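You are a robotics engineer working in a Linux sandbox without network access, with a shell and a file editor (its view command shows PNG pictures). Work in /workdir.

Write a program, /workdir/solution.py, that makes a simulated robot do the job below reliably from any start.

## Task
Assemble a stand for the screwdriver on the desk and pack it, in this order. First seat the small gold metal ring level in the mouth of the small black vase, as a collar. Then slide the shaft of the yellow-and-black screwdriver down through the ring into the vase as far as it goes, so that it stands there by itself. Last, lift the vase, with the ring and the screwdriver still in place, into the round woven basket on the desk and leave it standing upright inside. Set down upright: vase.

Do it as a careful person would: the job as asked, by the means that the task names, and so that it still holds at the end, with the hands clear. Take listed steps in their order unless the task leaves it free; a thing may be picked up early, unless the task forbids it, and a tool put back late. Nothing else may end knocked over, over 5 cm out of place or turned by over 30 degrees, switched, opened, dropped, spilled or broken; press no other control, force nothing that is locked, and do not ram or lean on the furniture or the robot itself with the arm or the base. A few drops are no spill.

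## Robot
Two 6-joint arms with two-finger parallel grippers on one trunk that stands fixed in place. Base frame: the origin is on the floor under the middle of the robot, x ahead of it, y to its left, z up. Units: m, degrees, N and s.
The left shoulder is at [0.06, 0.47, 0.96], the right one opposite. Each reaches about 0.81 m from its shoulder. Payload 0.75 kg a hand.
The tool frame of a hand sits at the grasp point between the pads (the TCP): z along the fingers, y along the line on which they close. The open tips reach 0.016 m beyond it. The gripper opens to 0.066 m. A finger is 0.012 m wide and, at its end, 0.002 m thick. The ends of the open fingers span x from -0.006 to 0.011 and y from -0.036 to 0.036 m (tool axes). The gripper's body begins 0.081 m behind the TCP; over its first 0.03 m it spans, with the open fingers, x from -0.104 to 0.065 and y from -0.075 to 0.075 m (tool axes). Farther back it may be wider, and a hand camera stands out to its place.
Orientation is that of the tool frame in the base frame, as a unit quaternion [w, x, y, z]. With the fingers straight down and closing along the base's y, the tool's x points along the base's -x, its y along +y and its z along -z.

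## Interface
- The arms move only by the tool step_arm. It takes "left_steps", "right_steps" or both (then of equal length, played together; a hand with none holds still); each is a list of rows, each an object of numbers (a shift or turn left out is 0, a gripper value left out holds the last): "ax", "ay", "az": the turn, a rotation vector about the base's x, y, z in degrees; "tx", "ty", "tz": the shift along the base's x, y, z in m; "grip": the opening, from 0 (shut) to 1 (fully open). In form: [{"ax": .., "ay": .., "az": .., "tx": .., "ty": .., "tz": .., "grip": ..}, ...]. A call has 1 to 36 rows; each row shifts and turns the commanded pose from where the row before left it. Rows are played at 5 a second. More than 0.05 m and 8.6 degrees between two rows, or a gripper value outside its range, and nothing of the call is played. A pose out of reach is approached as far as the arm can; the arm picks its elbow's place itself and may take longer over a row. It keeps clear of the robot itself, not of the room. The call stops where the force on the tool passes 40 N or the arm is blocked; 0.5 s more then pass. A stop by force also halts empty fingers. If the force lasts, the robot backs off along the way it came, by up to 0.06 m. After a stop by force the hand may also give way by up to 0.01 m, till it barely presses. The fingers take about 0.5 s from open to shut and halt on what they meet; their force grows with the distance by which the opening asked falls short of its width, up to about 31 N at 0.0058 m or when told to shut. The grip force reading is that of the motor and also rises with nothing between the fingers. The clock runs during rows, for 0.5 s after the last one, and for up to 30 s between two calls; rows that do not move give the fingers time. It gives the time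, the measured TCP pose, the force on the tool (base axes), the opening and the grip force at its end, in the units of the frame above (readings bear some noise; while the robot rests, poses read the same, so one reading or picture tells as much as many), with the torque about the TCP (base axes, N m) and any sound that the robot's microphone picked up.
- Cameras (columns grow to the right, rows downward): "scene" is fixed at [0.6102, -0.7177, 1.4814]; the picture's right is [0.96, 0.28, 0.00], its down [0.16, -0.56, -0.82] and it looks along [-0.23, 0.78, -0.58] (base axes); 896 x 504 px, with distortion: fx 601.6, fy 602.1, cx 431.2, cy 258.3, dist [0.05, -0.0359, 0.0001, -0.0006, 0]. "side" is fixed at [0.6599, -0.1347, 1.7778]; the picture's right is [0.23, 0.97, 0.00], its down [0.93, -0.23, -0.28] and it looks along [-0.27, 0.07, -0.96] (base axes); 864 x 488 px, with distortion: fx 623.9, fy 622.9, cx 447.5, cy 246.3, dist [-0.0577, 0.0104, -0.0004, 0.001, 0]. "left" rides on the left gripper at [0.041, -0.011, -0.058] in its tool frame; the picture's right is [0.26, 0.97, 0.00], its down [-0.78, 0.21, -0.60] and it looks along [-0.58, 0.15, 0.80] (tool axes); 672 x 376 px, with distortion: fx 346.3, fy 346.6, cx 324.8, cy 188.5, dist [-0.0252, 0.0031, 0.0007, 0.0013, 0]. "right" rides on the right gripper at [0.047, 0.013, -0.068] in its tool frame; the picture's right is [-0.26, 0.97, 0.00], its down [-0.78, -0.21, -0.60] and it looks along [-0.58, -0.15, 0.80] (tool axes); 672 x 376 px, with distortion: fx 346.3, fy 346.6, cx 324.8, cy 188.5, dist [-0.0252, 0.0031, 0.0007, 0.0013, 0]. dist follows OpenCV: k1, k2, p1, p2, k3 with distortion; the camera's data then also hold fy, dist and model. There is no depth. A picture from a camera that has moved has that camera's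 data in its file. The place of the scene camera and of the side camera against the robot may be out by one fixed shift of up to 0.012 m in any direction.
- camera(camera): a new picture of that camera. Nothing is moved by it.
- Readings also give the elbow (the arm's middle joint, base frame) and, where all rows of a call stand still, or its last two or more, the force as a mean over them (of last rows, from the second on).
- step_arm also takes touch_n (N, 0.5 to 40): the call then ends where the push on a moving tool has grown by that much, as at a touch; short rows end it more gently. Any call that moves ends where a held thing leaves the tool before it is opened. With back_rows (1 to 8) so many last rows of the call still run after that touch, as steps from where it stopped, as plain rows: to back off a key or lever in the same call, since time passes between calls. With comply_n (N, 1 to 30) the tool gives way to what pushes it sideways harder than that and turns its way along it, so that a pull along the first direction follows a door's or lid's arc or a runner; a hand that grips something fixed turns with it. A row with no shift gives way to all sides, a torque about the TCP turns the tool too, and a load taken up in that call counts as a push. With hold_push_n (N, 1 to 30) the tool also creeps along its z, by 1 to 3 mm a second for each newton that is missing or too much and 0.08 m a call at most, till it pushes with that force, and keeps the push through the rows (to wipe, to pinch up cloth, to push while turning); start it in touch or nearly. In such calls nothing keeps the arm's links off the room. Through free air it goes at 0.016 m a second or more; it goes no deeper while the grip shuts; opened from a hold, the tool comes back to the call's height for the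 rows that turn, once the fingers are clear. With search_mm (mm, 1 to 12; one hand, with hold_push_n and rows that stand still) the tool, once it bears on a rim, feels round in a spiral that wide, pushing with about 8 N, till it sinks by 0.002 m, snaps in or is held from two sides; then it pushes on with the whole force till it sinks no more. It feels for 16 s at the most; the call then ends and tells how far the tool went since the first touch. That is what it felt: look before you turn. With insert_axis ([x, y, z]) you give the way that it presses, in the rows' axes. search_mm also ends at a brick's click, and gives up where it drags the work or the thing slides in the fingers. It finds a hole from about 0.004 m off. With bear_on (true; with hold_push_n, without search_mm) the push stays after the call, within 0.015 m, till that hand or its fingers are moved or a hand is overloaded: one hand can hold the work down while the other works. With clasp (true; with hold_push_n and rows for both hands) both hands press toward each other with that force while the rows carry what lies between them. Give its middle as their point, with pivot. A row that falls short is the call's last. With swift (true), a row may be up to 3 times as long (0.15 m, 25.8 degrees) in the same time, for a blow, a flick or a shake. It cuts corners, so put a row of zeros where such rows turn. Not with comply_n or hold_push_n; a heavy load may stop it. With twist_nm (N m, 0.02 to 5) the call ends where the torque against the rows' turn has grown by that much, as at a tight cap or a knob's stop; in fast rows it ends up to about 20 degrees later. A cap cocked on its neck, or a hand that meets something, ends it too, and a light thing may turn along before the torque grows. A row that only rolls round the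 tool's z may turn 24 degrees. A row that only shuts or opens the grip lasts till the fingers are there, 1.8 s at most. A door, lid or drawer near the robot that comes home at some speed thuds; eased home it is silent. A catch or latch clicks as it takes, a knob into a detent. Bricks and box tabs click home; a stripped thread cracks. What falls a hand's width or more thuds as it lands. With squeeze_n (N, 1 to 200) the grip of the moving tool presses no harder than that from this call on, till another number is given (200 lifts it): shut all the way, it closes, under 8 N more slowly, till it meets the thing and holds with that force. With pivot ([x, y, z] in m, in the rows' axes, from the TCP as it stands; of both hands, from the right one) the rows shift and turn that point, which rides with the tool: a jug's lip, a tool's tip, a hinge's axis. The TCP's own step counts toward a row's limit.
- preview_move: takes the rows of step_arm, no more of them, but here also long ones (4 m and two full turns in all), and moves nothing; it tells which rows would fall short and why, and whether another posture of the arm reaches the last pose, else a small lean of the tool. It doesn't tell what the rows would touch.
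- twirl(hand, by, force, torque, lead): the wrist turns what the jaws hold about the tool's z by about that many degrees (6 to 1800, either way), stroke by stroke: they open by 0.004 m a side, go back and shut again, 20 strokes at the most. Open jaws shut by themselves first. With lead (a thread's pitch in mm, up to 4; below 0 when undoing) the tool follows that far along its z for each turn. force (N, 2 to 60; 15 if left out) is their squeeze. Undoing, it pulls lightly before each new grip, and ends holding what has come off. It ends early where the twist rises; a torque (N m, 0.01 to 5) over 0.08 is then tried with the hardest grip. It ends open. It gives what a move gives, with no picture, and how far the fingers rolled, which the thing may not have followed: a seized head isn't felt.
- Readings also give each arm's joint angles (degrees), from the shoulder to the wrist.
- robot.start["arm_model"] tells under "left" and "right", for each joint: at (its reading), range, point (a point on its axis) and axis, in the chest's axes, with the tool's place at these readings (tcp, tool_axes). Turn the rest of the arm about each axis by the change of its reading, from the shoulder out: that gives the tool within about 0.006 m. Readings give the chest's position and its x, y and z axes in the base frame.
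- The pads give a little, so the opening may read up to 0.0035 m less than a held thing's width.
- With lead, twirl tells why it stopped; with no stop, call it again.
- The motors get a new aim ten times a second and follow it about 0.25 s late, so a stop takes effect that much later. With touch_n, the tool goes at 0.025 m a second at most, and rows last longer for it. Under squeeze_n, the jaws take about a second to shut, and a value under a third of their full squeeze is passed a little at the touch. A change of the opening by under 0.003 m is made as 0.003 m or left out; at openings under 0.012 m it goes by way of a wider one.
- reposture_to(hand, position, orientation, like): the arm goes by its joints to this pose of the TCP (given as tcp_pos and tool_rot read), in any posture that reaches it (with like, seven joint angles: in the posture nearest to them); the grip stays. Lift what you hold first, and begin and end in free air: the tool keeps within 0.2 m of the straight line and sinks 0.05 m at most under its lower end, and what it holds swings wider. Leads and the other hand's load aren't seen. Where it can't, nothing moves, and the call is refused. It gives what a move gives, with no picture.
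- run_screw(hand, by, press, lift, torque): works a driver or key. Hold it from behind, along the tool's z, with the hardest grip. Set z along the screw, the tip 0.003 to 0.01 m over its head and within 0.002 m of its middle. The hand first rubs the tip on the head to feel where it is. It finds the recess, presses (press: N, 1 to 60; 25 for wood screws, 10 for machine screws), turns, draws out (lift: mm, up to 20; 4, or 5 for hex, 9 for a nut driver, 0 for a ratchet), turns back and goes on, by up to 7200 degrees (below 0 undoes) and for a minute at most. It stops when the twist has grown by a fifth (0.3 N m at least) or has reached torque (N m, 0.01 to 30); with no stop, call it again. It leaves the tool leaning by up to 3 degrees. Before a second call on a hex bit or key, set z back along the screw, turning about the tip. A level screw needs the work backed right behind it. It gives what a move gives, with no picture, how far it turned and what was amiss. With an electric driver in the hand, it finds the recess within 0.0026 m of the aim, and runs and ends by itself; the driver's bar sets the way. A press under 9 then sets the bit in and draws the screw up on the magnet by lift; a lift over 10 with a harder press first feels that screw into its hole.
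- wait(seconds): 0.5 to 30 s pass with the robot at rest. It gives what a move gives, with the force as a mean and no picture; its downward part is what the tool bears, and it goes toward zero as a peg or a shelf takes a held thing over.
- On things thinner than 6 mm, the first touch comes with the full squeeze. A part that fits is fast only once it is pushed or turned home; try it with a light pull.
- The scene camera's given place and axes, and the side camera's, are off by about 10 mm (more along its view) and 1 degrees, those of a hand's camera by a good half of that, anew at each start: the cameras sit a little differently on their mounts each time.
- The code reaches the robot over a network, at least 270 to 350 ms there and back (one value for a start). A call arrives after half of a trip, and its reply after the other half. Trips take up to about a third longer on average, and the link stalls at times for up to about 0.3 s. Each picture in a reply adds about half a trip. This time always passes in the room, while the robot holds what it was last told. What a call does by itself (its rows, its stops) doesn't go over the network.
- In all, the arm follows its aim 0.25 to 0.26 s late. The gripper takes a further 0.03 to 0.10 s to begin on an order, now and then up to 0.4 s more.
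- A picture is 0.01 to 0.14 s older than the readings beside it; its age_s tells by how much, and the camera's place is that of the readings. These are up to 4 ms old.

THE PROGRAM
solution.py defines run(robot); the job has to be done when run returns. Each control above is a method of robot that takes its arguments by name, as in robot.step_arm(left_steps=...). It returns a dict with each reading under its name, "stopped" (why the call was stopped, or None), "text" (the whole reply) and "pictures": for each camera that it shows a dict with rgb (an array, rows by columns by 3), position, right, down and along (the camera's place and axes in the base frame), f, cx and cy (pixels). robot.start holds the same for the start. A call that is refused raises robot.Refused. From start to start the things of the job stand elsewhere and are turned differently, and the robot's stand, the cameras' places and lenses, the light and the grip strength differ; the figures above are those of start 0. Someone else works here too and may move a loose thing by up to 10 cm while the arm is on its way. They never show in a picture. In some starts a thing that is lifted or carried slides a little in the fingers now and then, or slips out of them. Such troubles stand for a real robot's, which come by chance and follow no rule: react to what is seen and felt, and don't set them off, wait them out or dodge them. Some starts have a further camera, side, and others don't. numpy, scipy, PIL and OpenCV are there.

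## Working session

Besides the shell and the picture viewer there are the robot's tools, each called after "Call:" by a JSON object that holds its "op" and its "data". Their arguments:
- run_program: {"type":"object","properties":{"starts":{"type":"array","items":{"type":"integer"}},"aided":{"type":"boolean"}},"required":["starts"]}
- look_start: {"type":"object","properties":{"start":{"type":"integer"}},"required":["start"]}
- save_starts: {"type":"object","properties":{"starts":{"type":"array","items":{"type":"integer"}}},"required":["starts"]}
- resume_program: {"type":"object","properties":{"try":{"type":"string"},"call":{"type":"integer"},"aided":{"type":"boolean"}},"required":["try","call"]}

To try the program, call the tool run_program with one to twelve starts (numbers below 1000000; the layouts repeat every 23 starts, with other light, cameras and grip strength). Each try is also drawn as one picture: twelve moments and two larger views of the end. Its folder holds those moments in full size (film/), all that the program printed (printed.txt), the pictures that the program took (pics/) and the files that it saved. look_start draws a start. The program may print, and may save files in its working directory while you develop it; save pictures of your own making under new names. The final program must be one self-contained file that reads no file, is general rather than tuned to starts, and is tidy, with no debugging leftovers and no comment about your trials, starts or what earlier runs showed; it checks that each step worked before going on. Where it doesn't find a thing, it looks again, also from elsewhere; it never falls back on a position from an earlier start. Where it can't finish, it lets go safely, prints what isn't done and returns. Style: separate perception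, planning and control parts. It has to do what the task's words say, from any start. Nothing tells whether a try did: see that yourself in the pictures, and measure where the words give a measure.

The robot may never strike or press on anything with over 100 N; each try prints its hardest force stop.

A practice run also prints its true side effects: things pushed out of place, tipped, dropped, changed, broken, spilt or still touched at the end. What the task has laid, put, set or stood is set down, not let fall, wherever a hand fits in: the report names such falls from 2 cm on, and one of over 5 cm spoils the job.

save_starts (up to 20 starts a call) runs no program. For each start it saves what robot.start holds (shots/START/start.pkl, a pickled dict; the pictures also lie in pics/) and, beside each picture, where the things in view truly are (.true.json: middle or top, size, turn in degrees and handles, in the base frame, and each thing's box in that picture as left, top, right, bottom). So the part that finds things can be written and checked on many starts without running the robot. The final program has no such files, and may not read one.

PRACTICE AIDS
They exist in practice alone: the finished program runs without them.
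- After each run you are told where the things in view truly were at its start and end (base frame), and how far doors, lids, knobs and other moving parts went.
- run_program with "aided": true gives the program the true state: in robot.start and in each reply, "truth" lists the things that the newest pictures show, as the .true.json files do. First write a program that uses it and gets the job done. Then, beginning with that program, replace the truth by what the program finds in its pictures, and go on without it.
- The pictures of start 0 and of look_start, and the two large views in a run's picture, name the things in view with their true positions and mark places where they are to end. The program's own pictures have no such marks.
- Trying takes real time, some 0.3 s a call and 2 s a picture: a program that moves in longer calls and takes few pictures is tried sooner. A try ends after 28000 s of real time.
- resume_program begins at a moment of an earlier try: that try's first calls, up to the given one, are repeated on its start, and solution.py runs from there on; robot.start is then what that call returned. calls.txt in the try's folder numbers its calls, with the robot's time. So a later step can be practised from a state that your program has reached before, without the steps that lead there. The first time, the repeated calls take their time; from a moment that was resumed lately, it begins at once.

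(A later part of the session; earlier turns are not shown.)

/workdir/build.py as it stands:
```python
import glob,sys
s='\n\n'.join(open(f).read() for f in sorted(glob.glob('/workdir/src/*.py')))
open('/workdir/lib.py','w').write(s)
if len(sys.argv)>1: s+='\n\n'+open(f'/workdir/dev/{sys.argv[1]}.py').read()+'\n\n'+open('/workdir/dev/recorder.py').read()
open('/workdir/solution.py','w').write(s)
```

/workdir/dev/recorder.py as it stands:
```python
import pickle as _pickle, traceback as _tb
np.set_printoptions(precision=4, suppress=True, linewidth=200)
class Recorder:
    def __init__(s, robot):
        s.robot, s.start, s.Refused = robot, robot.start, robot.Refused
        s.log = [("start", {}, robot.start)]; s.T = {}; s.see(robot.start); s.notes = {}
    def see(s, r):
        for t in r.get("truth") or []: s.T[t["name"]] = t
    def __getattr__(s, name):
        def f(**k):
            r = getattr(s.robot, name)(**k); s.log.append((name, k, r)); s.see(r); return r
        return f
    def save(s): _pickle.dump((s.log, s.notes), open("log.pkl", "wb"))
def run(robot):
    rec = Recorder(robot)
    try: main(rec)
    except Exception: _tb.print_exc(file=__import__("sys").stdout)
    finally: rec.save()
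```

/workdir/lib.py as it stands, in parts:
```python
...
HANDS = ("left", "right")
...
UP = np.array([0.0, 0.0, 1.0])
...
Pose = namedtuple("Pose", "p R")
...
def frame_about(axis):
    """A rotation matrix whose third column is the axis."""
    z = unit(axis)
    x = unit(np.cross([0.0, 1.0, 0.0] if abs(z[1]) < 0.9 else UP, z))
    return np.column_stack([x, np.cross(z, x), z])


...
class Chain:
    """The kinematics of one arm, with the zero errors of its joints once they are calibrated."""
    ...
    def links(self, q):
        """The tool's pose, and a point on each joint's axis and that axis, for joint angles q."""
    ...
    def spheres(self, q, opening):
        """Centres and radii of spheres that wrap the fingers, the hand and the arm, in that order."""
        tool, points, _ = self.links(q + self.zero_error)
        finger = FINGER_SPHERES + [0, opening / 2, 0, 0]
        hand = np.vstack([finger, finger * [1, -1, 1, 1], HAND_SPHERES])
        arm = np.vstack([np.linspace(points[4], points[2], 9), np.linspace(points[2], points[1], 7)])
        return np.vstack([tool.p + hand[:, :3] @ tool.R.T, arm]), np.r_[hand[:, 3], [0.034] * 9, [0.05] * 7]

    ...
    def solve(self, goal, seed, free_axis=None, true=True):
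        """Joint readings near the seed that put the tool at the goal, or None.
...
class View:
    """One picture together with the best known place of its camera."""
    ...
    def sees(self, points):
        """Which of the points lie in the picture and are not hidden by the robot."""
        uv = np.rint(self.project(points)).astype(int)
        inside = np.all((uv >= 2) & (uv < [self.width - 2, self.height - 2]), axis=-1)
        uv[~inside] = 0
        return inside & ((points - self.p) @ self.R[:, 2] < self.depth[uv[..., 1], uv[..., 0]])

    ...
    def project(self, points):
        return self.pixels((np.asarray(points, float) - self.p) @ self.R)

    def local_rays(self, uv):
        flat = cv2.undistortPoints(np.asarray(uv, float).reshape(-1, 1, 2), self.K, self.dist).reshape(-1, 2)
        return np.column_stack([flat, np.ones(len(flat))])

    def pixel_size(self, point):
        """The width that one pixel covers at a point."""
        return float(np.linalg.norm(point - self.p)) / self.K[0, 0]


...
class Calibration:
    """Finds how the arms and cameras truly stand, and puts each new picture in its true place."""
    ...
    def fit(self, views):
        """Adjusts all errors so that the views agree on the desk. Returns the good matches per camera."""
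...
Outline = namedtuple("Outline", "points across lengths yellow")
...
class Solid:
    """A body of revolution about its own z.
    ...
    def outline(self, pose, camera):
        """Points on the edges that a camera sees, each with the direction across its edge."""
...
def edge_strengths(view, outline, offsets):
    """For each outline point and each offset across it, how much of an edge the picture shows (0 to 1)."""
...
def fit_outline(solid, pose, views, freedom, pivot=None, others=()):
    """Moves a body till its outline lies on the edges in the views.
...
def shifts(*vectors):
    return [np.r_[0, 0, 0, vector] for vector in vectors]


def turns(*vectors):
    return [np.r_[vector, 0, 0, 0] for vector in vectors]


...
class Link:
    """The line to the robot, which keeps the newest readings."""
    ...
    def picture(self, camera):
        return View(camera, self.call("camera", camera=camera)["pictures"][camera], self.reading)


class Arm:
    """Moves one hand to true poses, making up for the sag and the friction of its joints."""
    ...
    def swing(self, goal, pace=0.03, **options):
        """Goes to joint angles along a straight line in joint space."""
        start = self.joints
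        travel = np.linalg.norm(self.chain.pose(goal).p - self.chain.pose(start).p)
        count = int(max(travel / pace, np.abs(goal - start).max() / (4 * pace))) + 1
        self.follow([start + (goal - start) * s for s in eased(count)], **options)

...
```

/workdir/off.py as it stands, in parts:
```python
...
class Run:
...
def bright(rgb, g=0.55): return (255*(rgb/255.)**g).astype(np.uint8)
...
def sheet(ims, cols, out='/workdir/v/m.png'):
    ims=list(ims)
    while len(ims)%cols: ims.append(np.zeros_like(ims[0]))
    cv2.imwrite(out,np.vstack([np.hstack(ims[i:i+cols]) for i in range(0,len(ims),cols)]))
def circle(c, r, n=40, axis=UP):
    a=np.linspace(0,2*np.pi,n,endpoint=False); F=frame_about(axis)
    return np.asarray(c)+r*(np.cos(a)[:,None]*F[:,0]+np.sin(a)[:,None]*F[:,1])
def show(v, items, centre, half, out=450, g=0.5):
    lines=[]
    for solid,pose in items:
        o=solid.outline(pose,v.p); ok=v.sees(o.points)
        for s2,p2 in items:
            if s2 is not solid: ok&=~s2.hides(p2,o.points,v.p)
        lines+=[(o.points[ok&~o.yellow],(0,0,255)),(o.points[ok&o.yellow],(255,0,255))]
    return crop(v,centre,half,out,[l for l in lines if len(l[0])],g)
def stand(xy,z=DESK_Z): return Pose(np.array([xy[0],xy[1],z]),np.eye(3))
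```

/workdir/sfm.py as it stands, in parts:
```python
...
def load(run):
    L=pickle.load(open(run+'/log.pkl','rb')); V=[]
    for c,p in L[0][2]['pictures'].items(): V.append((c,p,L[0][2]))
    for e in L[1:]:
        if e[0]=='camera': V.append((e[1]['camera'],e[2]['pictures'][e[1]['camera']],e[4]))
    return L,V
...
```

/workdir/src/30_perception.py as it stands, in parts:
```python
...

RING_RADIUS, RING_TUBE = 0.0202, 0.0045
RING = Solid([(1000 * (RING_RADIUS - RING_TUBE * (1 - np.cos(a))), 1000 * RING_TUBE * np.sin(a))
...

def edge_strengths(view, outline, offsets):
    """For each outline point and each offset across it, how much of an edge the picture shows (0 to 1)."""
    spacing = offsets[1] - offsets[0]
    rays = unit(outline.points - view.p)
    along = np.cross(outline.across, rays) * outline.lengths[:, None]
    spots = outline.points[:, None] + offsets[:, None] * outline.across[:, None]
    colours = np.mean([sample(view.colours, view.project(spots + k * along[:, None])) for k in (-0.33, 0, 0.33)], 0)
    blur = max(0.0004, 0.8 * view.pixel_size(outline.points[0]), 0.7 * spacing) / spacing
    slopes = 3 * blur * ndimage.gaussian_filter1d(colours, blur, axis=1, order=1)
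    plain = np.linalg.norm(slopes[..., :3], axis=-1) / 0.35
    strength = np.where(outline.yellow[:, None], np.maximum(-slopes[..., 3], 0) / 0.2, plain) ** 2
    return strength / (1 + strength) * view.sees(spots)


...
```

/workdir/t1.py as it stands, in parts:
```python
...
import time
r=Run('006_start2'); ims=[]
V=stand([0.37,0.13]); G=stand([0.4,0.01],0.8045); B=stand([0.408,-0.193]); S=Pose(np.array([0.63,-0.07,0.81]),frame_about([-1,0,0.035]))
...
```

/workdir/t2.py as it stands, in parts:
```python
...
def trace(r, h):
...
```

View /workdir/v/m.png

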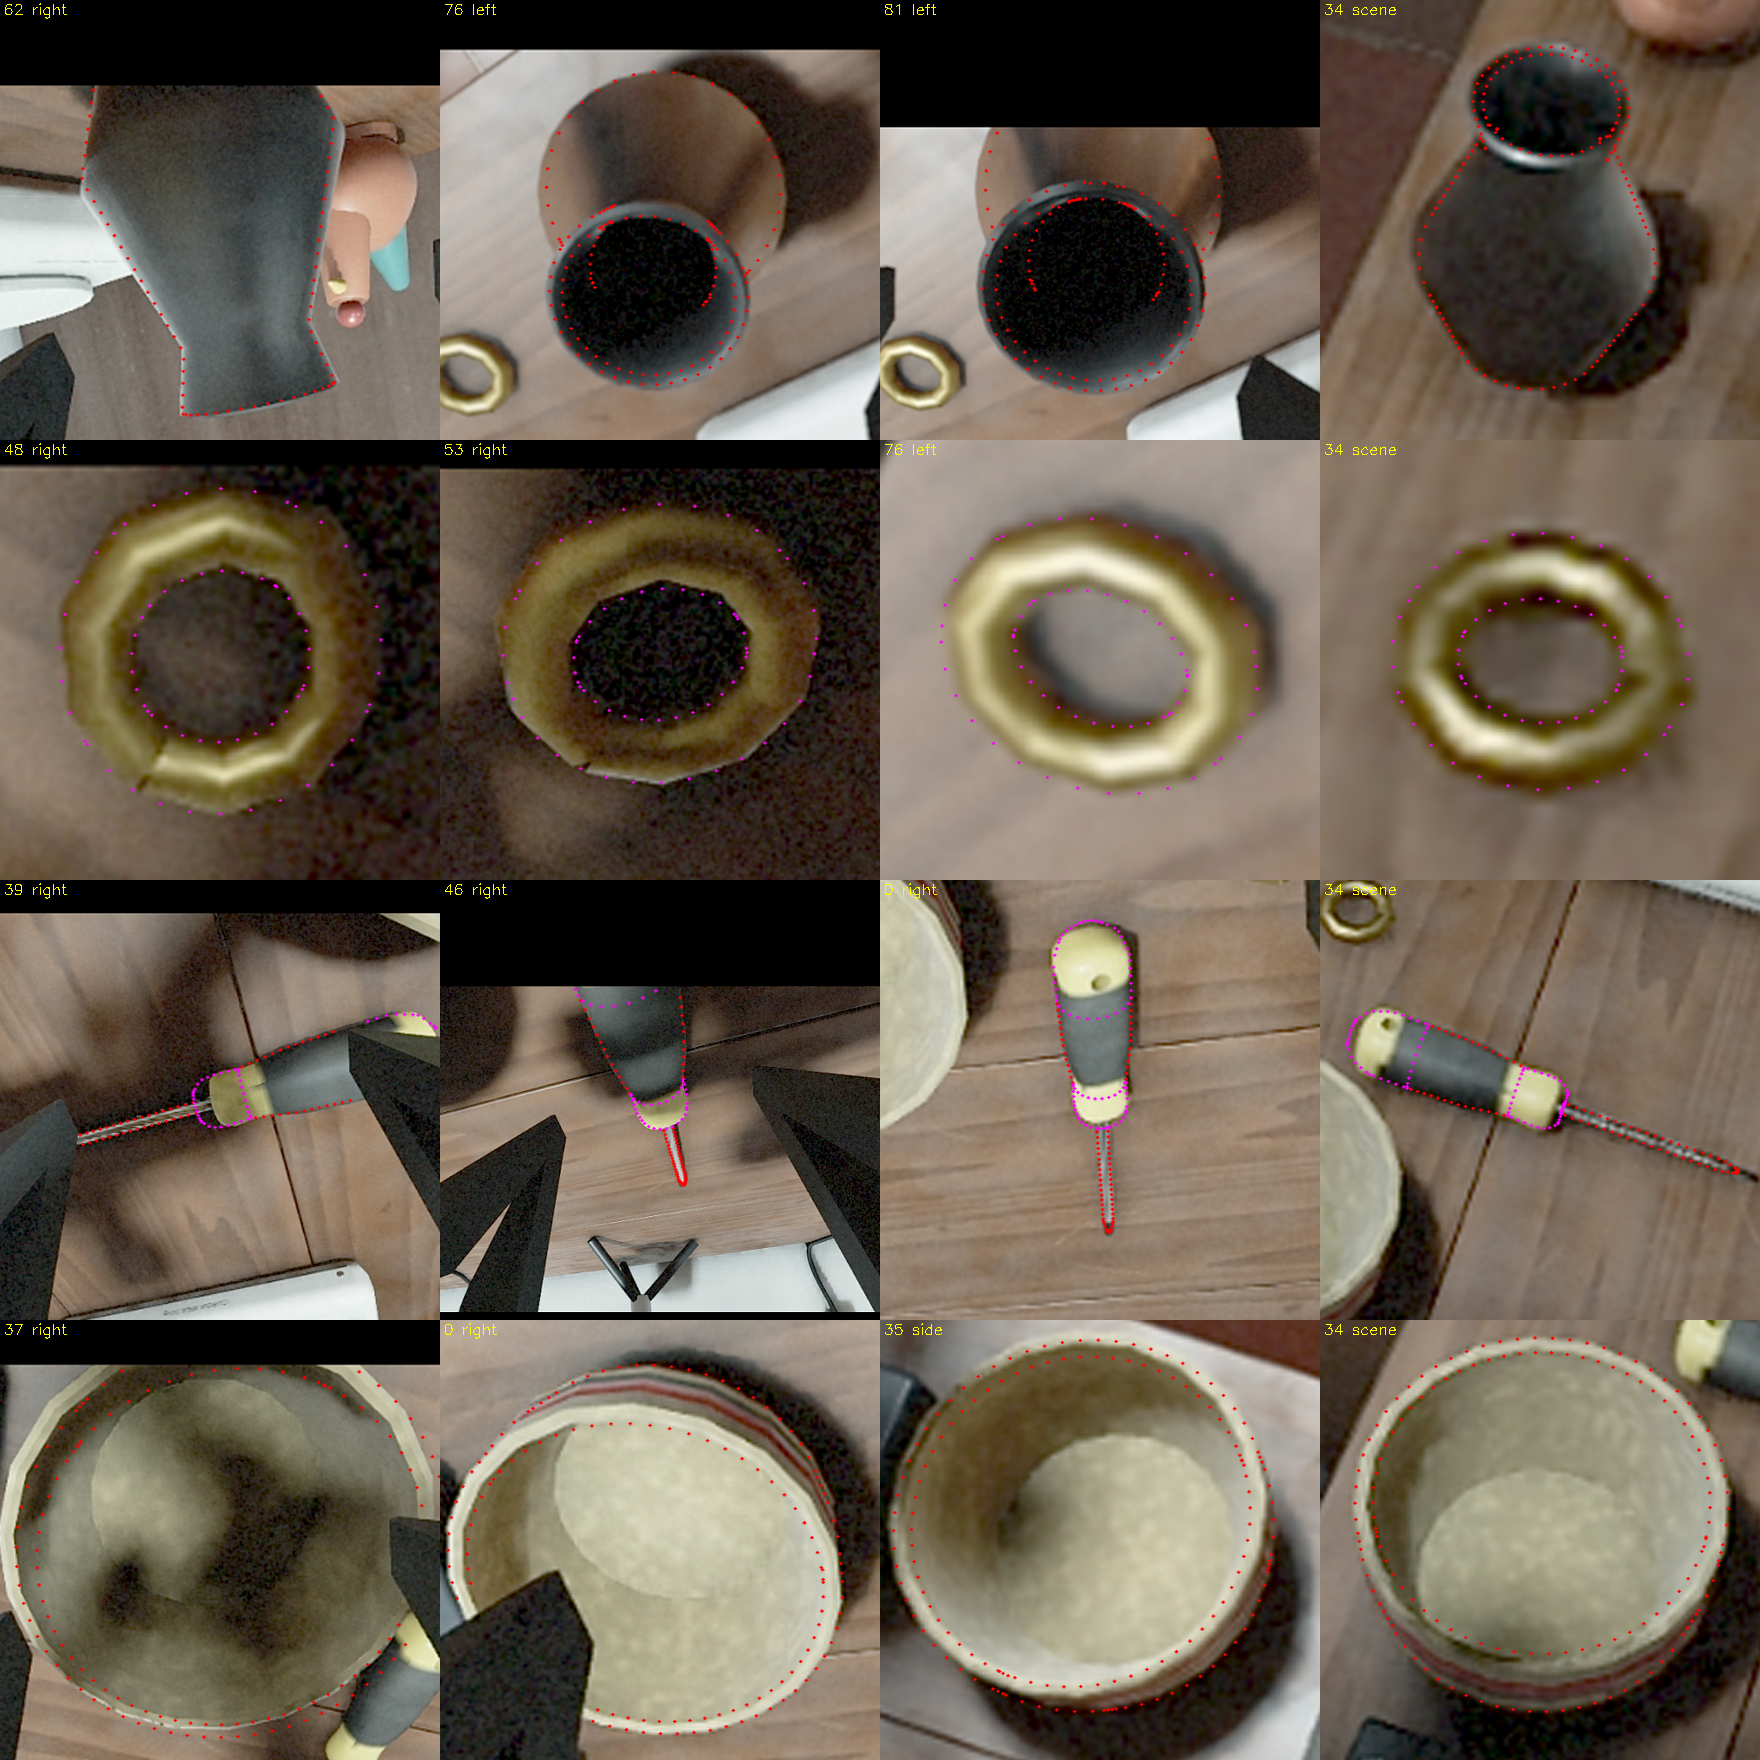

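```bash
cd /workdir && cat > prof.py <<'EOF'
from off import *
runs=[Run('006_start2'),Run('006_start9')]
def value(solid,obs):
    tot=0
    for v,pose in obs:
        o=solid.outline(pose,v.p); ok=v.sees(o.points)
        if ok.sum()<8: continue
        o=Outline(*(f[ok] for f in o)); off=np.linspace(-.004,.004,33)
        s=edge_strengths(v,o,off); s=np.sqrt(s/(1.001-s)); s=np.minimum(s/(s.max(1,keepdims=True)+0.5),1)
        w=o.lengths/o.lengths.sum()*ok.mean()/(0.0005+v.pixel_size(pose.p)); tot+=w@s[:,16]
    return tot
def tune(make,x,poses,free,groups,rounds=(1.5,1,0.6,0.4,0.25)):
    x=np.array(x,float); sets=[]
    for r,pose in zip(runs,poses):
        for g in groups: sets.append([[r.v(*k) for k in g],pose])
    for d in rounds:
        solid=make(x)
        for s in sets: s[1]=fit_outline(solid,s[1],s[0],free).pose
        obs=[(v,p) for vs,p in sets for v in vs]; best=value(solid,obs)
        for j in range(len(x)):
            for sg in (1,-1):
                moved=False
                for rep in range(4):
                    y=x.copy(); y[j]+=sg*d; val=value(make(y),obs)
                    if val>best: best,x,moved=val,y,True
                    else: break
                if moved: break
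    print(x.round(1).tolist(),round(best)); print(np.array([np.r_[p.p,p.R[:,2]] for _,p in sets]))
    return make(x),sets
which=sys.argv[1]
if which=='vase':
    mk=lambda x:Solid([(0,0),(x[0],0),(x[1],x[2]),(x[3],x[4]),(x[5],x[6]),(x[7],x[8]),(x[9],x[8]),(x[10],x[6]),(34,36),(22,7),(0,7)],lines=[6])
    solid,sets=tune(mk,[26,37.5,28,38.5,38,19.5,92,24.5,110,21.5,16.5],[stand([.37,.13])]*2,shifts([.003,0,0],[0,.003,0],[0,0,.0003]),[[(62,'right'),(67,'right'),(57,'right')],[(76,'left'),(81,'left'),(86,'left'),(70,'left'),(32,'left'),(0,'left')],[(34,'scene')]]); half=.07
if which=='ring':
    mk=lambda x:Solid([(x[0]+x[1]*np.cos(a),x[1]*np.sin(a)) for a in np.linspace(0,2*np.pi,13)],yellow=range(12),sectors=30)
    solid,sets=tune(mk,[15.7,4.5],[stand([.4,.01],.8045)]*2,shifts([.003,0,0],[0,.003,0],[0,0,.0003]),[[(48,'right')],[(53,'right')],[(76,'left')],[(81,'left')]],(.3,.2,.1)); half=.03
if which=='driver':
    mk=lambda x:Solid([(0,0),(1,0),(x[0],7),(x[0],x[1]),(7,x[1]),(x[2],x[1]+4),(x[3],x[1]+10),(x[4],x[5]),(x[6],140),(x[7],x[8]),(x[9],x[10]-14),(x[11],x[10]-5),(7,x[10]-1),(0,x[10])],yellow=[3,4,5,6,9,10,11,12],sectors=24)
    solid,sets=tune(mk,[2.7,90,12,13,12.5,117,15.5,16.5,170,16.5,201,13],[Pose(np.array([0.627,-0.07,0.81]),frame_about([-1,0,0.035]))]*2,shifts([.003,0,0],[0,.003,0],[0,0,.001])+turns(UP*.02,[0,.02,0]),[[(39,'right'),(41,'right'),(46,'right'),(48,'right'),(0,'right'),(5,'right'),(7,'right')],[(76,'left'),(81,'left'),(88,'left'),(22,'left'),(24,'left')],[(34,'scene'),(35,'side')]]); half=.11
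if which=='basket':
    mk=lambda x:Solid([(0,0),(x[0],0),(x[1],22),(x[2],45),(x[3],x[4]-5),(x[3],x[4]),(x[5],x[4]),(x[5],x[4]-6),(63,45),(58,24),(x[6],x[7]),(0,x[7])],lines=[6,10],step=.008,sectors=64)
    solid,sets=tune(mk,[52,64,70,72.5,69,66,46,8],[stand([.408,-.193]),stand([.518,-.192])],shifts([.003,0,0],[0,.003,0],[0,0,.0003]),[[(37,'right'),(0,'right'),(5,'right'),(7,'right'),(9,'right'),(17,'right')],[(34,'scene')],[(35,'side')]]); half=.09
ims=[show(v,[(solid,p)],p.p+p.R@solid.centre,half,300) for vs,p in sets for v in vs[:3]]
sheet(ims[:6],6,f'/workdir/v/p_{which}.png')
EOF
(python3 prof.py vase; python3 prof.py ring) > /tmp/a.txt & (python3 prof.py driver; python3 prof.py basket) > /tmp/b.txt; wait; cat /tmp/a.txt /tmp/b.txt; python3 -c "
import cv2,numpy as np
cv2.imwrite('v/m.png',np.vstack([cv2.imread(f'v/p_{k}.png') for k in ('vase','ring','driver','basket')]))"
```

```text
[25.5, 35.8, 29.5, 40.0, 38.9, 19.8, 90.5, 24.5, 110.2, 23.2, 16.7] 7384
[[0.3706 0.1323 0.8022 0.     0.     1.    ]
 [0.3714 0.1314 0.8001 0.     0.     1.    ]
 [0.3714 0.132  0.8    0.     0.     1.    ]
 [0.3691 0.1381 0.7989 0.     0.     1.    ]
 [0.3764 0.1317 0.8002 0.     0.     1.    ]
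 [0.376  0.1326 0.8001 0.     0.     1.    ]]
[15.4, 3.9] 4242
[[0.4019 0.0107 0.8043 0.     0.     1.    ]
 [0.4021 0.0124 0.8049 0.     0.     1.    ]
 [0.4019 0.0096 0.8044 0.     0.     1.    ]
 [0.402  0.0092 0.8044 0.     0.     1.    ]
 [0.4029 0.0157 0.8041 0.     0.     1.    ]
 [0.4022 0.0175 0.8041 0.     0.     1.    ]
 [0.4074 0.0102 0.8044 0.     0.     1.    ]
 [0.4078 0.01   0.8044 0.     0.     1.    ]]
[2.7, 91.2, 12.0, 14.5, 12.9, 122.2, 16.5, 16.2, 176.2, 18.4, 197.5, 15.4] 7664
[[ 0.6244 -0.0686  0.8058 -0.998  -0.0041  0.0629]
 [ 0.6242 -0.0665  0.8084 -0.9984 -0.0134  0.0546]
 [ 0.624  -0.0714  0.8086 -0.999   0.0181  0.0417]
 [ 0.6293 -0.061   0.8002 -0.9981 -0.0125  0.0603]
 [ 0.6298 -0.0657  0.8079 -0.9982 -0.0078  0.0588]
 [ 0.6285 -0.0666  0.8035 -0.9955 -0.0124  0.0942]]
[58.1, 62.8, 67.2, 72.5, 70.2, 67.2, 49.1, 4.4] 5015
[[ 0.4096 -0.1925  0.8005  0.      0.      1.    ]
 [ 0.4085 -0.1922  0.8     0.      0.      1.    ]
 [ 0.4125 -0.1905  0.8002  0.      0.      1.    ]
 [ 0.5232 -0.1858  0.7992  0.      0.      1.    ]
 [ 0.5238 -0.1892  0.8     0.      0.      1.    ]
 [ 0.527  -0.188   0.8002  0.      0.      1.    ]]
```

View /workdir/v/m.png

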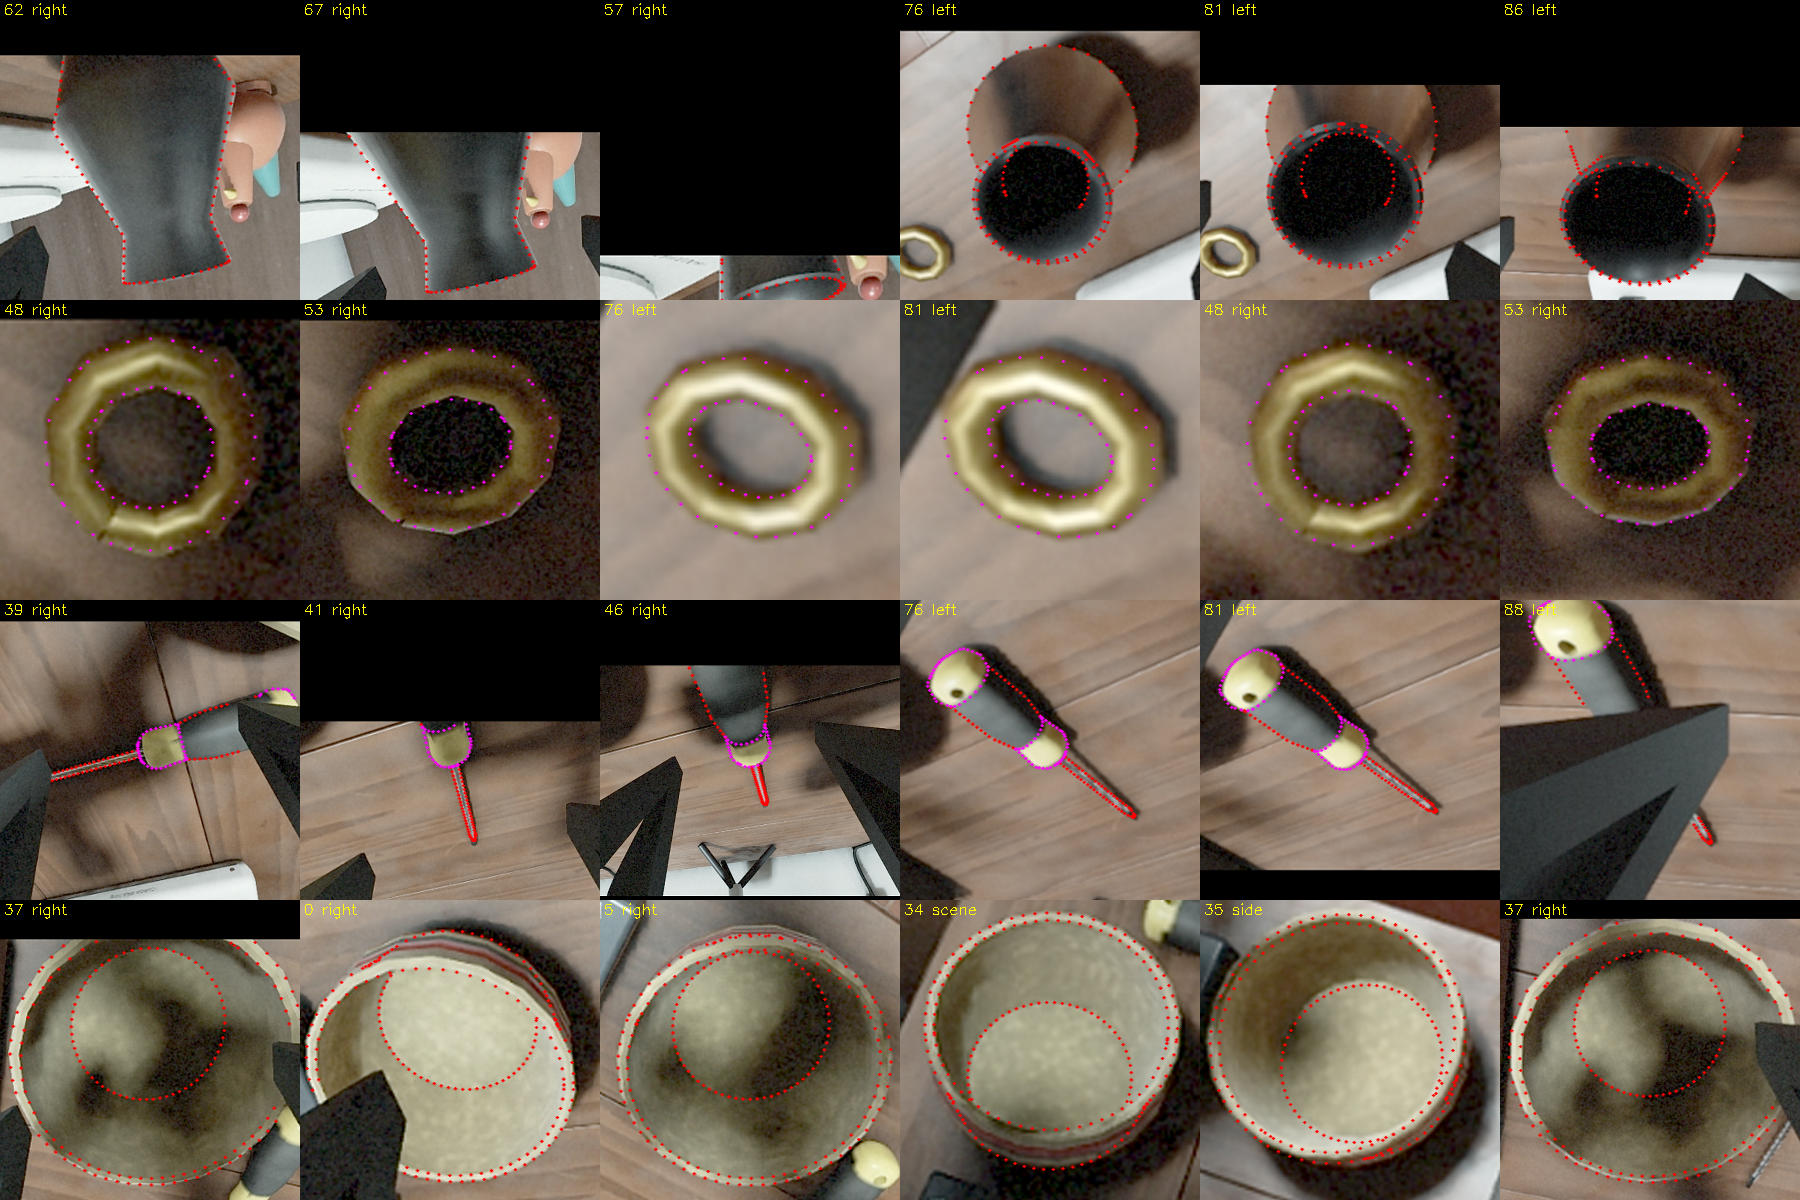

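```bash
cd /workdir && python3 - <<'EOF'
s=open('src/30_perception.py').read()
a=s.index('RING_RADIUS, RING_TUBE'); b=s.index('def edge_strengths')
s=s[:a]+'''RING = Solid([(15.5 + 4 * np.cos(a), 4 * np.sin(a)) for a in np.linspace(0, 2 * np.pi, 13)],
             yellow=range(12), sectors=30)
VASE = Solid([(0, 0), (25, 0), (40, 38.5), (19.8, 90.5), (24.6, 110), (22.5, 110), (17, 90.5), (36, 38.5), (22, 6), (0, 6)],
             lines=[4])
DRIVER = Solid([(0, 0), (1, 0), (2.7, 9), (2.7, 95.5), (7, 95.5), (11.7, 99), (13.7, 105), (12.8, 126), (16, 145),
                (16.3, 179), (17.2, 189), (14.5, 197), (7, 201.5), (0, 202.5)],
               yellow=[3, 4, 5, 6, 9, 10, 11, 12], sectors=24)
BASKET = Solid([(0, 0), (55, 0), (63, 22), (67.5, 45), (72.5, 65), (72.5, 70), (67, 70), (67, 64), (63, 45), (58, 24),
                (49, 5), (0, 5)], lines=[6, 10], step=0.008, sectors=64)


'''+s[b:]
open('src/30_perception.py','w').write(s)
EOF
python3 build.py
cat > t1.py <<'EOF'
from off import *
import json,glob
L=[]
for s in range(23):
    T={}
    for f in glob.glob(f'shots/{s}/**/*.true.json',recursive=True):
        d=json.load(open(f)); d=d if isinstance(d,list) else d.get('things',d)
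        for t in d: T[t['name']]=t
    st=pickle.load(open(f'shots/{s}/start.pkl','rb'))
    g=lambda n:np.array(T[n]['centre'][:2]) if n in T else np.full(2,np.nan)
    L.append(np.r_[g('clay vase'),g('throwing ring'),g('cross screwdriver'),g('coiled basket'),g('sound mixer')])
    print(s,L[-1][:8].round(3),T['cross screwdriver']['yaw'],Chain(st,'right').shoulder.round(3))
np.save('layouts.npy',L)
r=Run('006_start2'); v=r.v(34,'scene')
for uv in ((447,88),(280,500),(300,42)):
    d=v.R@v.local_rays(np.array([uv]))[0]; print([ (v.p+d*(z-v.p[2])/d[2]).round(3) for z in (0.86,0.88)])
v=r.v(35,'side'); cv2.imwrite('v/m.png',np.hstack([bright(v.rgb)[...,::-1],bright(r.v(34,'scene').rgb)[:488,:,::-1]]))
EOF
python3 t1.py
```

```text
0 [ 0.42   0.08   0.45  -0.04   0.58  -0.12   0.506 -0.237] 0.0 [ 0.06 -0.47  0.96]
1 [ 0.37   0.18   0.4    0.06   0.53  -0.02   0.364 -0.137] 0.0 [ 0.06 -0.47  0.96]
2 [ 0.37   0.13   0.4    0.01   0.53  -0.07   0.408 -0.193] 0.0 [ 0.06 -0.47  0.96]
3 [ 0.37   0.13   0.4    0.01   0.53  -0.07   0.425 -0.191] 0.0 [ 0.06 -0.47  0.96]
4 [ 0.32   0.18   0.35   0.06   0.48  -0.02   0.379 -0.135] 0.0 [ 0.06 -0.47  0.96]
5 [ 0.32   0.18   0.35   0.06   0.48  -0.02   0.455 -0.145] 0.0 [ 0.06 -0.47  0.96]
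6 [ 0.37   0.13   0.4    0.01   0.53  -0.07   0.443 -0.19 ] 0.0 [ 0.06 -0.47  0.96]
7 [ 0.37   0.18   0.4    0.06   0.53  -0.02   0.449 -0.147] 0.0 [ 0.06 -0.47  0.96]
8 [ 0.37   0.13   0.4    0.01   0.53  -0.07   0.478 -0.183] 0.0 [ 0.06 -0.47  0.96]
9 [ 0.37   0.13   0.4    0.01   0.53  -0.07   0.518 -0.192] 0.0 [ 0.06 -0.47  0.96]
10 [ 0.37   0.13   0.4    0.01   0.53  -0.07   0.461 -0.187] 0.0 [ 0.06 -0.47  0.96]
11 [ 0.37   0.13   0.4    0.01   0.53  -0.07   0.41  -0.189] 0.0 [ 0.06 -0.47  0.96]
12 [ 0.42   0.13   0.45   0.01   0.58  -0.07   0.469 -0.179] 0.0 [ 0.06 -0.47  0.96]
13 [ 0.37   0.13   0.4    0.01   0.53  -0.07   0.541 -0.181] 0.0 [ 0.06 -0.47  0.96]
14 [ 0.37   0.18   0.4    0.06   0.53  -0.02   0.469 -0.144] 0.0 [ 0.06 -0.47  0.96]
15 [ 0.37   0.13   0.4    0.01   0.53  -0.07   0.38  -0.187] 0.0 [ 0.06 -0.47  0.96]
16 [ 0.37   0.13   0.4    0.01   0.53  -0.07   0.388 -0.188] 0.0 [ 0.06 -0.47  0.96]
17 [ 0.32   0.18   0.35   0.06   0.48  -0.02   0.367 -0.136] 0.0 [ 0.06 -0.47  0.96]
18 [ 0.42   0.18   0.45   0.06   0.58  -0.02   0.424 -0.144] 0.0 [ 0.06 -0.47  0.96]
19 [ 0.32   0.18   0.35   0.06   0.48  -0.02   0.339 -0.142] 0.0 [ 0.06 -0.47  0.96]
20 [ 0.37   0.08   0.4   -0.04   0.53  -0.12   0.501 -0.243] 0.0 [ 0.06 -0.47  0.96]
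21 [ 0.37   0.08   0.4   -0.04   0.53  -0.12   0.522 -0.243] 0.0 [ 0.06 -0.47  0.96]
22 [ 0.32   0.18   0.35   0.06   0.48  -0.02   0.378 -0.137] 0.0 [ 0.06 -0.47  0.96]
[array([0.186, 0.561, 0.86 ]), array([0.194, 0.536, 0.88 ])]
[array([ 0.276, -0.445,  0.86 ]), array([ 0.282, -0.451,  0.88 ])]
[array([-0.217,  0.597,  0.86 ]), array([-0.201,  0.571,  0.88 ])]
```

```bash
cd /workdir && cat > t1.py <<'EOF'
from off import *
r=Run('006_start2'); ims=[]
for v in (r.v(35,'side'),r.v(34,'scene')):
    im=bright(v.rgb,0.45)[...,::-1].copy()
    for x,z,c in ((0.18,0.833,(0,0,255)),(0.22,0.833,(0,255,0)),(0.26,0.833,(255,0,0))):
        for u in v.project(np.array([[x,y,z] for y in np.arange(-0.6,0.61,0.04)])): cv2.circle(im,(int(u[0]),int(u[1])),1,c,-1)
    ims.append(cv2.resize(im,(896,504)))
sheet(ims,2)
EOF
python3 t1.py
```

```text
(no output)
```

View /workdir/v/m.png

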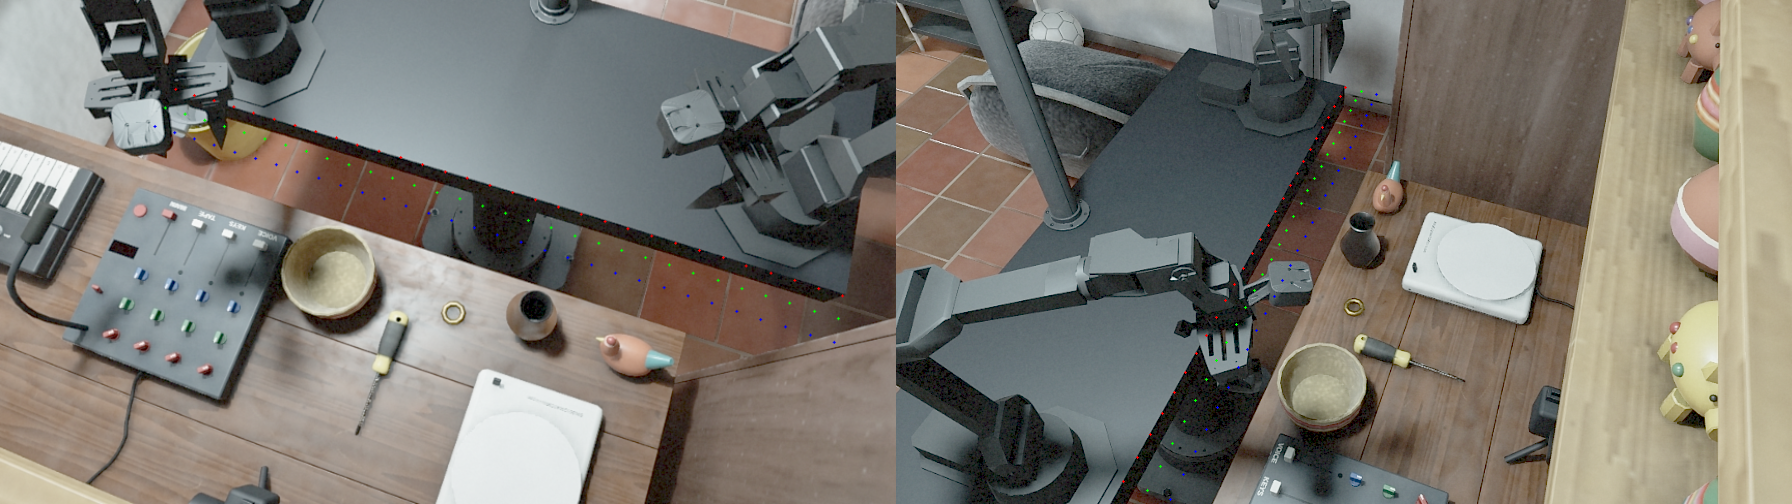

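```bash
cd /workdir && cat > survey.py <<'EOF'
from off import *
st=pickle.load(open('shots/2/start.pkl','rb')); rng=np.random.default_rng(1)
def jac(ch,q,cam):
    pose,pts,axes=ch.links(q); c=pose.p+pose.R@cam
    J=np.zeros((6,15)); J[:3,:6]=np.cross(axes,c-pts).T; J[3:,:6]=axes.T
    return pose,c,J
for h,C in (('right',[0.53,-0.06,0.8]),('left',[0.5,-0.03,0.8])):
    ch=Chain(st,h); v=View(h,st['pictures'][h],st); cam=(v.given.p-v.tool.p)@v.tool.R; look=v.given.R[:,2]@v.tool.R
    cands=[]
    while len(cands)<700:
        q=np.radians([rng.uniform(25,70),rng.uniform(-30,45),rng.uniform(30,120),rng.uniform(-70,70),rng.uniform(35,122),rng.uniform(-110,110)])
        if np.any(q<ch.limits[:,0]+.1) or np.any(q>ch.limits[:,1]-.1): continue
        pose,c,J=jac(ch,q,cam); d=pose.R@look
        if d[2]>-0.68: continue
        hit=c+d*(0.8-c[2])/d[2]; dist=np.linalg.norm(hit-c)
        if np.linalg.norm(hit-C)>0.07 or not 0.27<dist<0.45: continue
        P,R=ch.spheres(q,0.066); lo=P-R[:,None]; hi=P+R[:,None]; front=hi[:,0]>0.25
        if lo[:30,2].min()<1.0 or hi[:,0].max()>0.6 or hi[front,1].max(initial=0)>0.3 or lo[front,1].min(initial=0)<-0.38: continue
        if h=='right' and hi[:,1].max()>0.06 or h=='left' and lo[:,1].min()<-0.14: continue
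        J[:3,6:9]=pose.R; J[3:,9:12]=pose.R; J[0,12]=J[1,13]=1; J[:3,14]=np.cross(UP,c); J[5,14]=1
        # view measures spot on desk well, turn about it less well
        A=np.eye(6); arm=hit-c; A[:3,3:]=-np.array([[0,-arm[2],arm[1]],[arm[2],0,-arm[0]],[-arm[1],arm[0],0]])
        W=np.diag([1/.0005]*2+[1/.001]+[1/.004]*2+[1/.002])@A@J/(dist/0.3)
        cands.append((q,W.T@W,pose.p))
    prior=np.diag(1/np.array([.015,.008,.008,.04,.03,.05]+[.0008]*3+[.003]*3+[1,1,1])**2)
    work=[(45,30,70,0,80,0),(50,20,80,0,80,0)] if h=='left' else [(42,45,40,0,80,45),(60,50,30,0,-30,0),(60,35,60,90,60,90),(35,30,100,0,-50,0)]
    T=[]
    for q in work:
        pose,c,J=jac(ch,np.radians(q),np.zeros(3)); J[0,12]=J[1,13]=1; J[:3,14]=np.cross(UP,c); J[5,14]=1; T.append(np.diag([1,1,2,.1,.1,.1])@J)
    T=np.vstack(T); cost=lambda I:np.sqrt(np.trace(T@np.linalg.solve(I,T.T))/len(work))
    pick=list(range(8))
    for rep in range(3):
        for k in range(8):
            base=prior+sum(cands[i][1] for j,i in enumerate(pick) if j!=k)
            pick[k]=min((i for i in range(len(cands)) if i not in pick[:k]+pick[k+1:]),key=lambda i:cost(base+cands[i][1]))
    print(h,cost(prior+sum(cands[i][1] for i in pick)))
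    Q=sorted([cands[i] for i in pick],key=lambda c:c[0][5]-c[0][3])
    for q,_,p in Q: print(tuple(np.degrees(q).round().astype(int).tolist()),p.round(2))
print(np.degrees(ch.limits).T)
EOF
time python3 survey.py
```

```text
right 0.0017027861735413488
(39, 8, 90, -14, 64, -81) [ 0.45 -0.22  1.03]
(57, 43, 42, -39, 79, -107) [ 0.49 -0.04  1.01]
(46, 44, 31, -9, 114, -38) [ 0.43 -0.12  1.02]
(68, 29, 69, -51, 101, -45) [ 0.37 -0.12  1.04]
(68, 21, 84, -57, 88, -49) [ 0.38 -0.13  1.04]
(37, 19, 80, 39, 48, 96) [ 0.45 -0.05  1.04]
(42, 34, 51, 26, 73, 88) [ 0.44 -0.02  1.03]
(55, 21, 72, -7, 57, 101) [ 0.4  -0.02  1.03]
left 0.001247293077268291
(54, 37, 48, -27, 72, -106) [0.48 0.03 1.03]
(53, 37, 41, -15, 93, -66) [0.44 0.06 1.03]
(67, 36, 59, -62, 72, -100) [0.44 0.   1.05]
(51, 23, 66, -2, 88, -31) [0.37 0.1  1.02]
(59, 4, 106, -52, 45, -79) [0.4  0.13 1.03]
(68, 34, 61, -58, 84, -66) [0.41 0.04 1.04]
(59, 33, 49, 11, 82, 83) [ 0.32 -0.03  1.03]
(53, 37, 43, 14, 79, 96) [ 0.38 -0.03  1.03]
[[-175. -104.    2. -175. -105. -175.]
 [ 175.   70.  178.  175.  126.  175.]]
real	2m56.379s
user	2m55.611s
sys	0m0.024s
```

```bash
cd /workdir && cat > dev/common.py <<'EOF'
SURVEY = {"right": [(55, 21, 72, -7, 57, 101), (42, 34, 51, 26, 73, 88), (37, 19, 80, 39, 48, 96), (46, 40, 31, -9, 114, -38),
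                    (39, 8, 90, -14, 64, -81), (57, 40, 42, -39, 79, -107), (66, 29, 67, -51, 101, -45), (66, 21, 82, -57, 88, -20)],
          "left": [(59, 33, 49, 11, 82, 83), (53, 37, 43, 14, 79, 96), (51, 21, 66, -2, 88, -31), (53, 37, 41, -15, 93, -66),
                   (54, 37, 48, -27, 72, -106), (67, 36, 59, -62, 72, -100), (68, 34, 61, -58, 84, -66), (59, 4, 106, -52, 45, -79)]}
PARK = {"right": (55, -28, 106, 0, 88, 40), "left": (62, -28, 106, 0, 88, 45)}
def setup(rec):
    link = Link(rec)
    chains = {h: Chain(rec.start, h) for h in HANDS}
    views = [View(n, p, rec.start) for n, p in rec.start["pictures"].items()]
    cal = Calibration(chains, [v.name for v in views])
    arms = {h: Arm(link, h, chains[h]) for h in HANDS}
    arms["left"].swing(np.radians(PARK["left"]))
    for h in ("right", "left"):
        for q in SURVEY[h]:
            arms[h].swing(np.radians(q), pace=0.04); views.append(link.picture(h))
        arms[h].swing(np.radians(PARK[h]), pace=0.04)
    views += [link.picture(n) for n in cal.slots]
    good = cal.fit(views)
    rec.notes["cal"] = cal.values
    print(good, round(cal.debug[0], 2), [round(float(np.abs(f).mean()), 2) for f in cal.debug[1]])
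    return link, chains, cal, arms, views
EOF
cat > dev/surv.py <<'EOF'
exec(open('/workdir/dev/common.py').read())
def main(rec): setup(rec)
EOF
python3 build.py surv && cat > t1.py <<'EOF'
from off import *
exec(open('dev/common.py').read())
st=pickle.load(open('shots/2/start.pkl','rb')); ch={h:Chain(st,h) for h in HANDS}
for h,o in (('right','left'),('left','right')):
    Q=np.radians([PARK[h]]+SURVEY[h]+[PARK[h]]); O,Ro=ch[o].spheres(np.radians(PARK[o]),.066)
    print(h,ch[h].pose(Q[0]).p)
    for a,b in zip(Q,Q[1:]):
        S=[ch[h].spheres(a+(b-a)*s,.066) for s in np.linspace(0,1,12)]; P=np.vstack([s[0] for s in S]); R=np.concatenate([s[1] for s in S]); f=P[:,0]+R>0.25
        print('zmin %.3f xmax %.3f ymax %.3f ymin %.3f other %.3f'%((P[f,2]-R[f]).min(),(P[:,0]+R).max(),(P[f,1]+R[f]).max(),(P[f,1]-R[f]).min(),(np.linalg.norm(P[:,None]-O,axis=2)-R[:,None]-Ro).min()))
print(np.array([np.r_[(s:=pickle.load(open(f'shots/{i}/start.pkl','rb')))['left_tcp_pos'],s['right_tcp_pos']] for i in range(40)]).T[:,:12].round(2))
EOF
python3 t1.py
```

```text
right [ 0.2055 -0.2623  1.1213]
zmin 1.000 xmax 0.456 ymax 0.014 ymin -0.337 other 0.250
zmin 0.997 xmax 0.536 ymax 0.018 ymin -0.375 other 0.250
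zmin 1.011 xmax 0.536 ymax 0.018 ymin -0.403 other 0.283
zmin 1.002 xmax 0.543 ymax -0.001 ymin -0.399 other 0.279
zmin 0.997 xmax 0.512 ymax -0.003 ymin -0.386 other 0.279
zmin 0.997 xmax 0.516 ymax 0.052 ymin -0.371 other 0.218
zmin 1.015 xmax 0.509 ymax 0.052 ymin -0.242 other 0.196
zmin 1.010 xmax 0.426 ymax 0.023 ymin -0.168 other 0.197
zmin 1.010 xmax 0.426 ymax 0.006 ymin -0.339 other 0.228
left [0.1791 0.2462 1.1213]
zmin 1.008 xmax 0.428 ymax 0.291 ymin -0.079 other 0.187
zmin 1.008 xmax 0.476 ymax 0.292 ymin -0.079 other 0.187
zmin 1.008 xmax 0.483 ymax 0.308 ymin -0.067 other 0.212
zmin 1.012 xmax 0.479 ymax 0.308 ymin -0.049 other 0.226
zmin 1.005 xmax 0.506 ymax 0.293 ymin -0.049 other 0.226
zmin 0.998 xmax 0.506 ymax 0.289 ymin -0.083 other 0.178
zmin 0.998 xmax 0.457 ymax 0.127 ymin -0.083 other 0.177
zmin 1.002 xmax 0.448 ymax 0.224 ymin -0.066 other 0.177
zmin 1.002 xmax 0.413 ymax 0.322 ymin 0.062 other 0.292
[[ 0.28  0.31  0.31  0.31  0.29  0.33  0.31  0.35  0.3   0.31  0.31  0.3 ]
 [ 0.08  0.18  0.17  0.17  0.2   0.26  0.18  0.24  0.18  0.17  0.17  0.18]
 [ 1.1   1.1   1.1   1.13  1.12  1.1   1.12  1.1   1.1   1.1   1.1   1.14]
 [ 0.31  0.29  0.27  0.28  0.29  0.28  0.28  0.28  0.26  0.28  0.28  0.27]
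 [-0.17 -0.04 -0.1  -0.09 -0.03 -0.08 -0.08 -0.08 -0.12 -0.08 -0.07 -0.1 ]
 [ 1.1   1.09  1.1   1.1   1.09  1.1   1.1   1.1   1.1   1.09  1.1   1.1 ]]
```

```bash
cd /workdir && sed -i 's/(51, 21, 66, -2, 88, -31)/(53, 21, 66, -2, 88, 25)/; s/(53, 37, 41, -15, 93, -66)/(56, 37, 41, -15, 93, -66)/; s/(54, 37, 48, -27, 72, -106)/(56, 37, 48, -27, 72, -106)/; s/(59, 4, 106, -52, 45, -79)/(65, 6, 102, -52, 50, -70)/' dev/common.py && python3 t1.py | sed -n 11,20p && python3 build.py surv
```

```text
left [0.1791 0.2462 1.1213]
zmin 1.008 xmax 0.428 ymax 0.291 ymin -0.079 other 0.187
zmin 1.008 xmax 0.476 ymax 0.292 ymin -0.079 other 0.187
zmin 1.008 xmax 0.478 ymax 0.296 ymin -0.067 other 0.212
zmin 1.012 xmax 0.456 ymax 0.285 ymin -0.066 other 0.202
zmin 1.005 xmax 0.489 ymax 0.254 ymin -0.066 other 0.202
zmin 0.998 xmax 0.489 ymax 0.253 ymin -0.083 other 0.178
zmin 0.998 xmax 0.457 ymax 0.127 ymin -0.083 other 0.177
zmin 1.003 xmax 0.445 ymax 0.183 ymin -0.066 other 0.177
zmin 1.007 xmax 0.387 ymax 0.300 ymin 0.031 other 0.262
```

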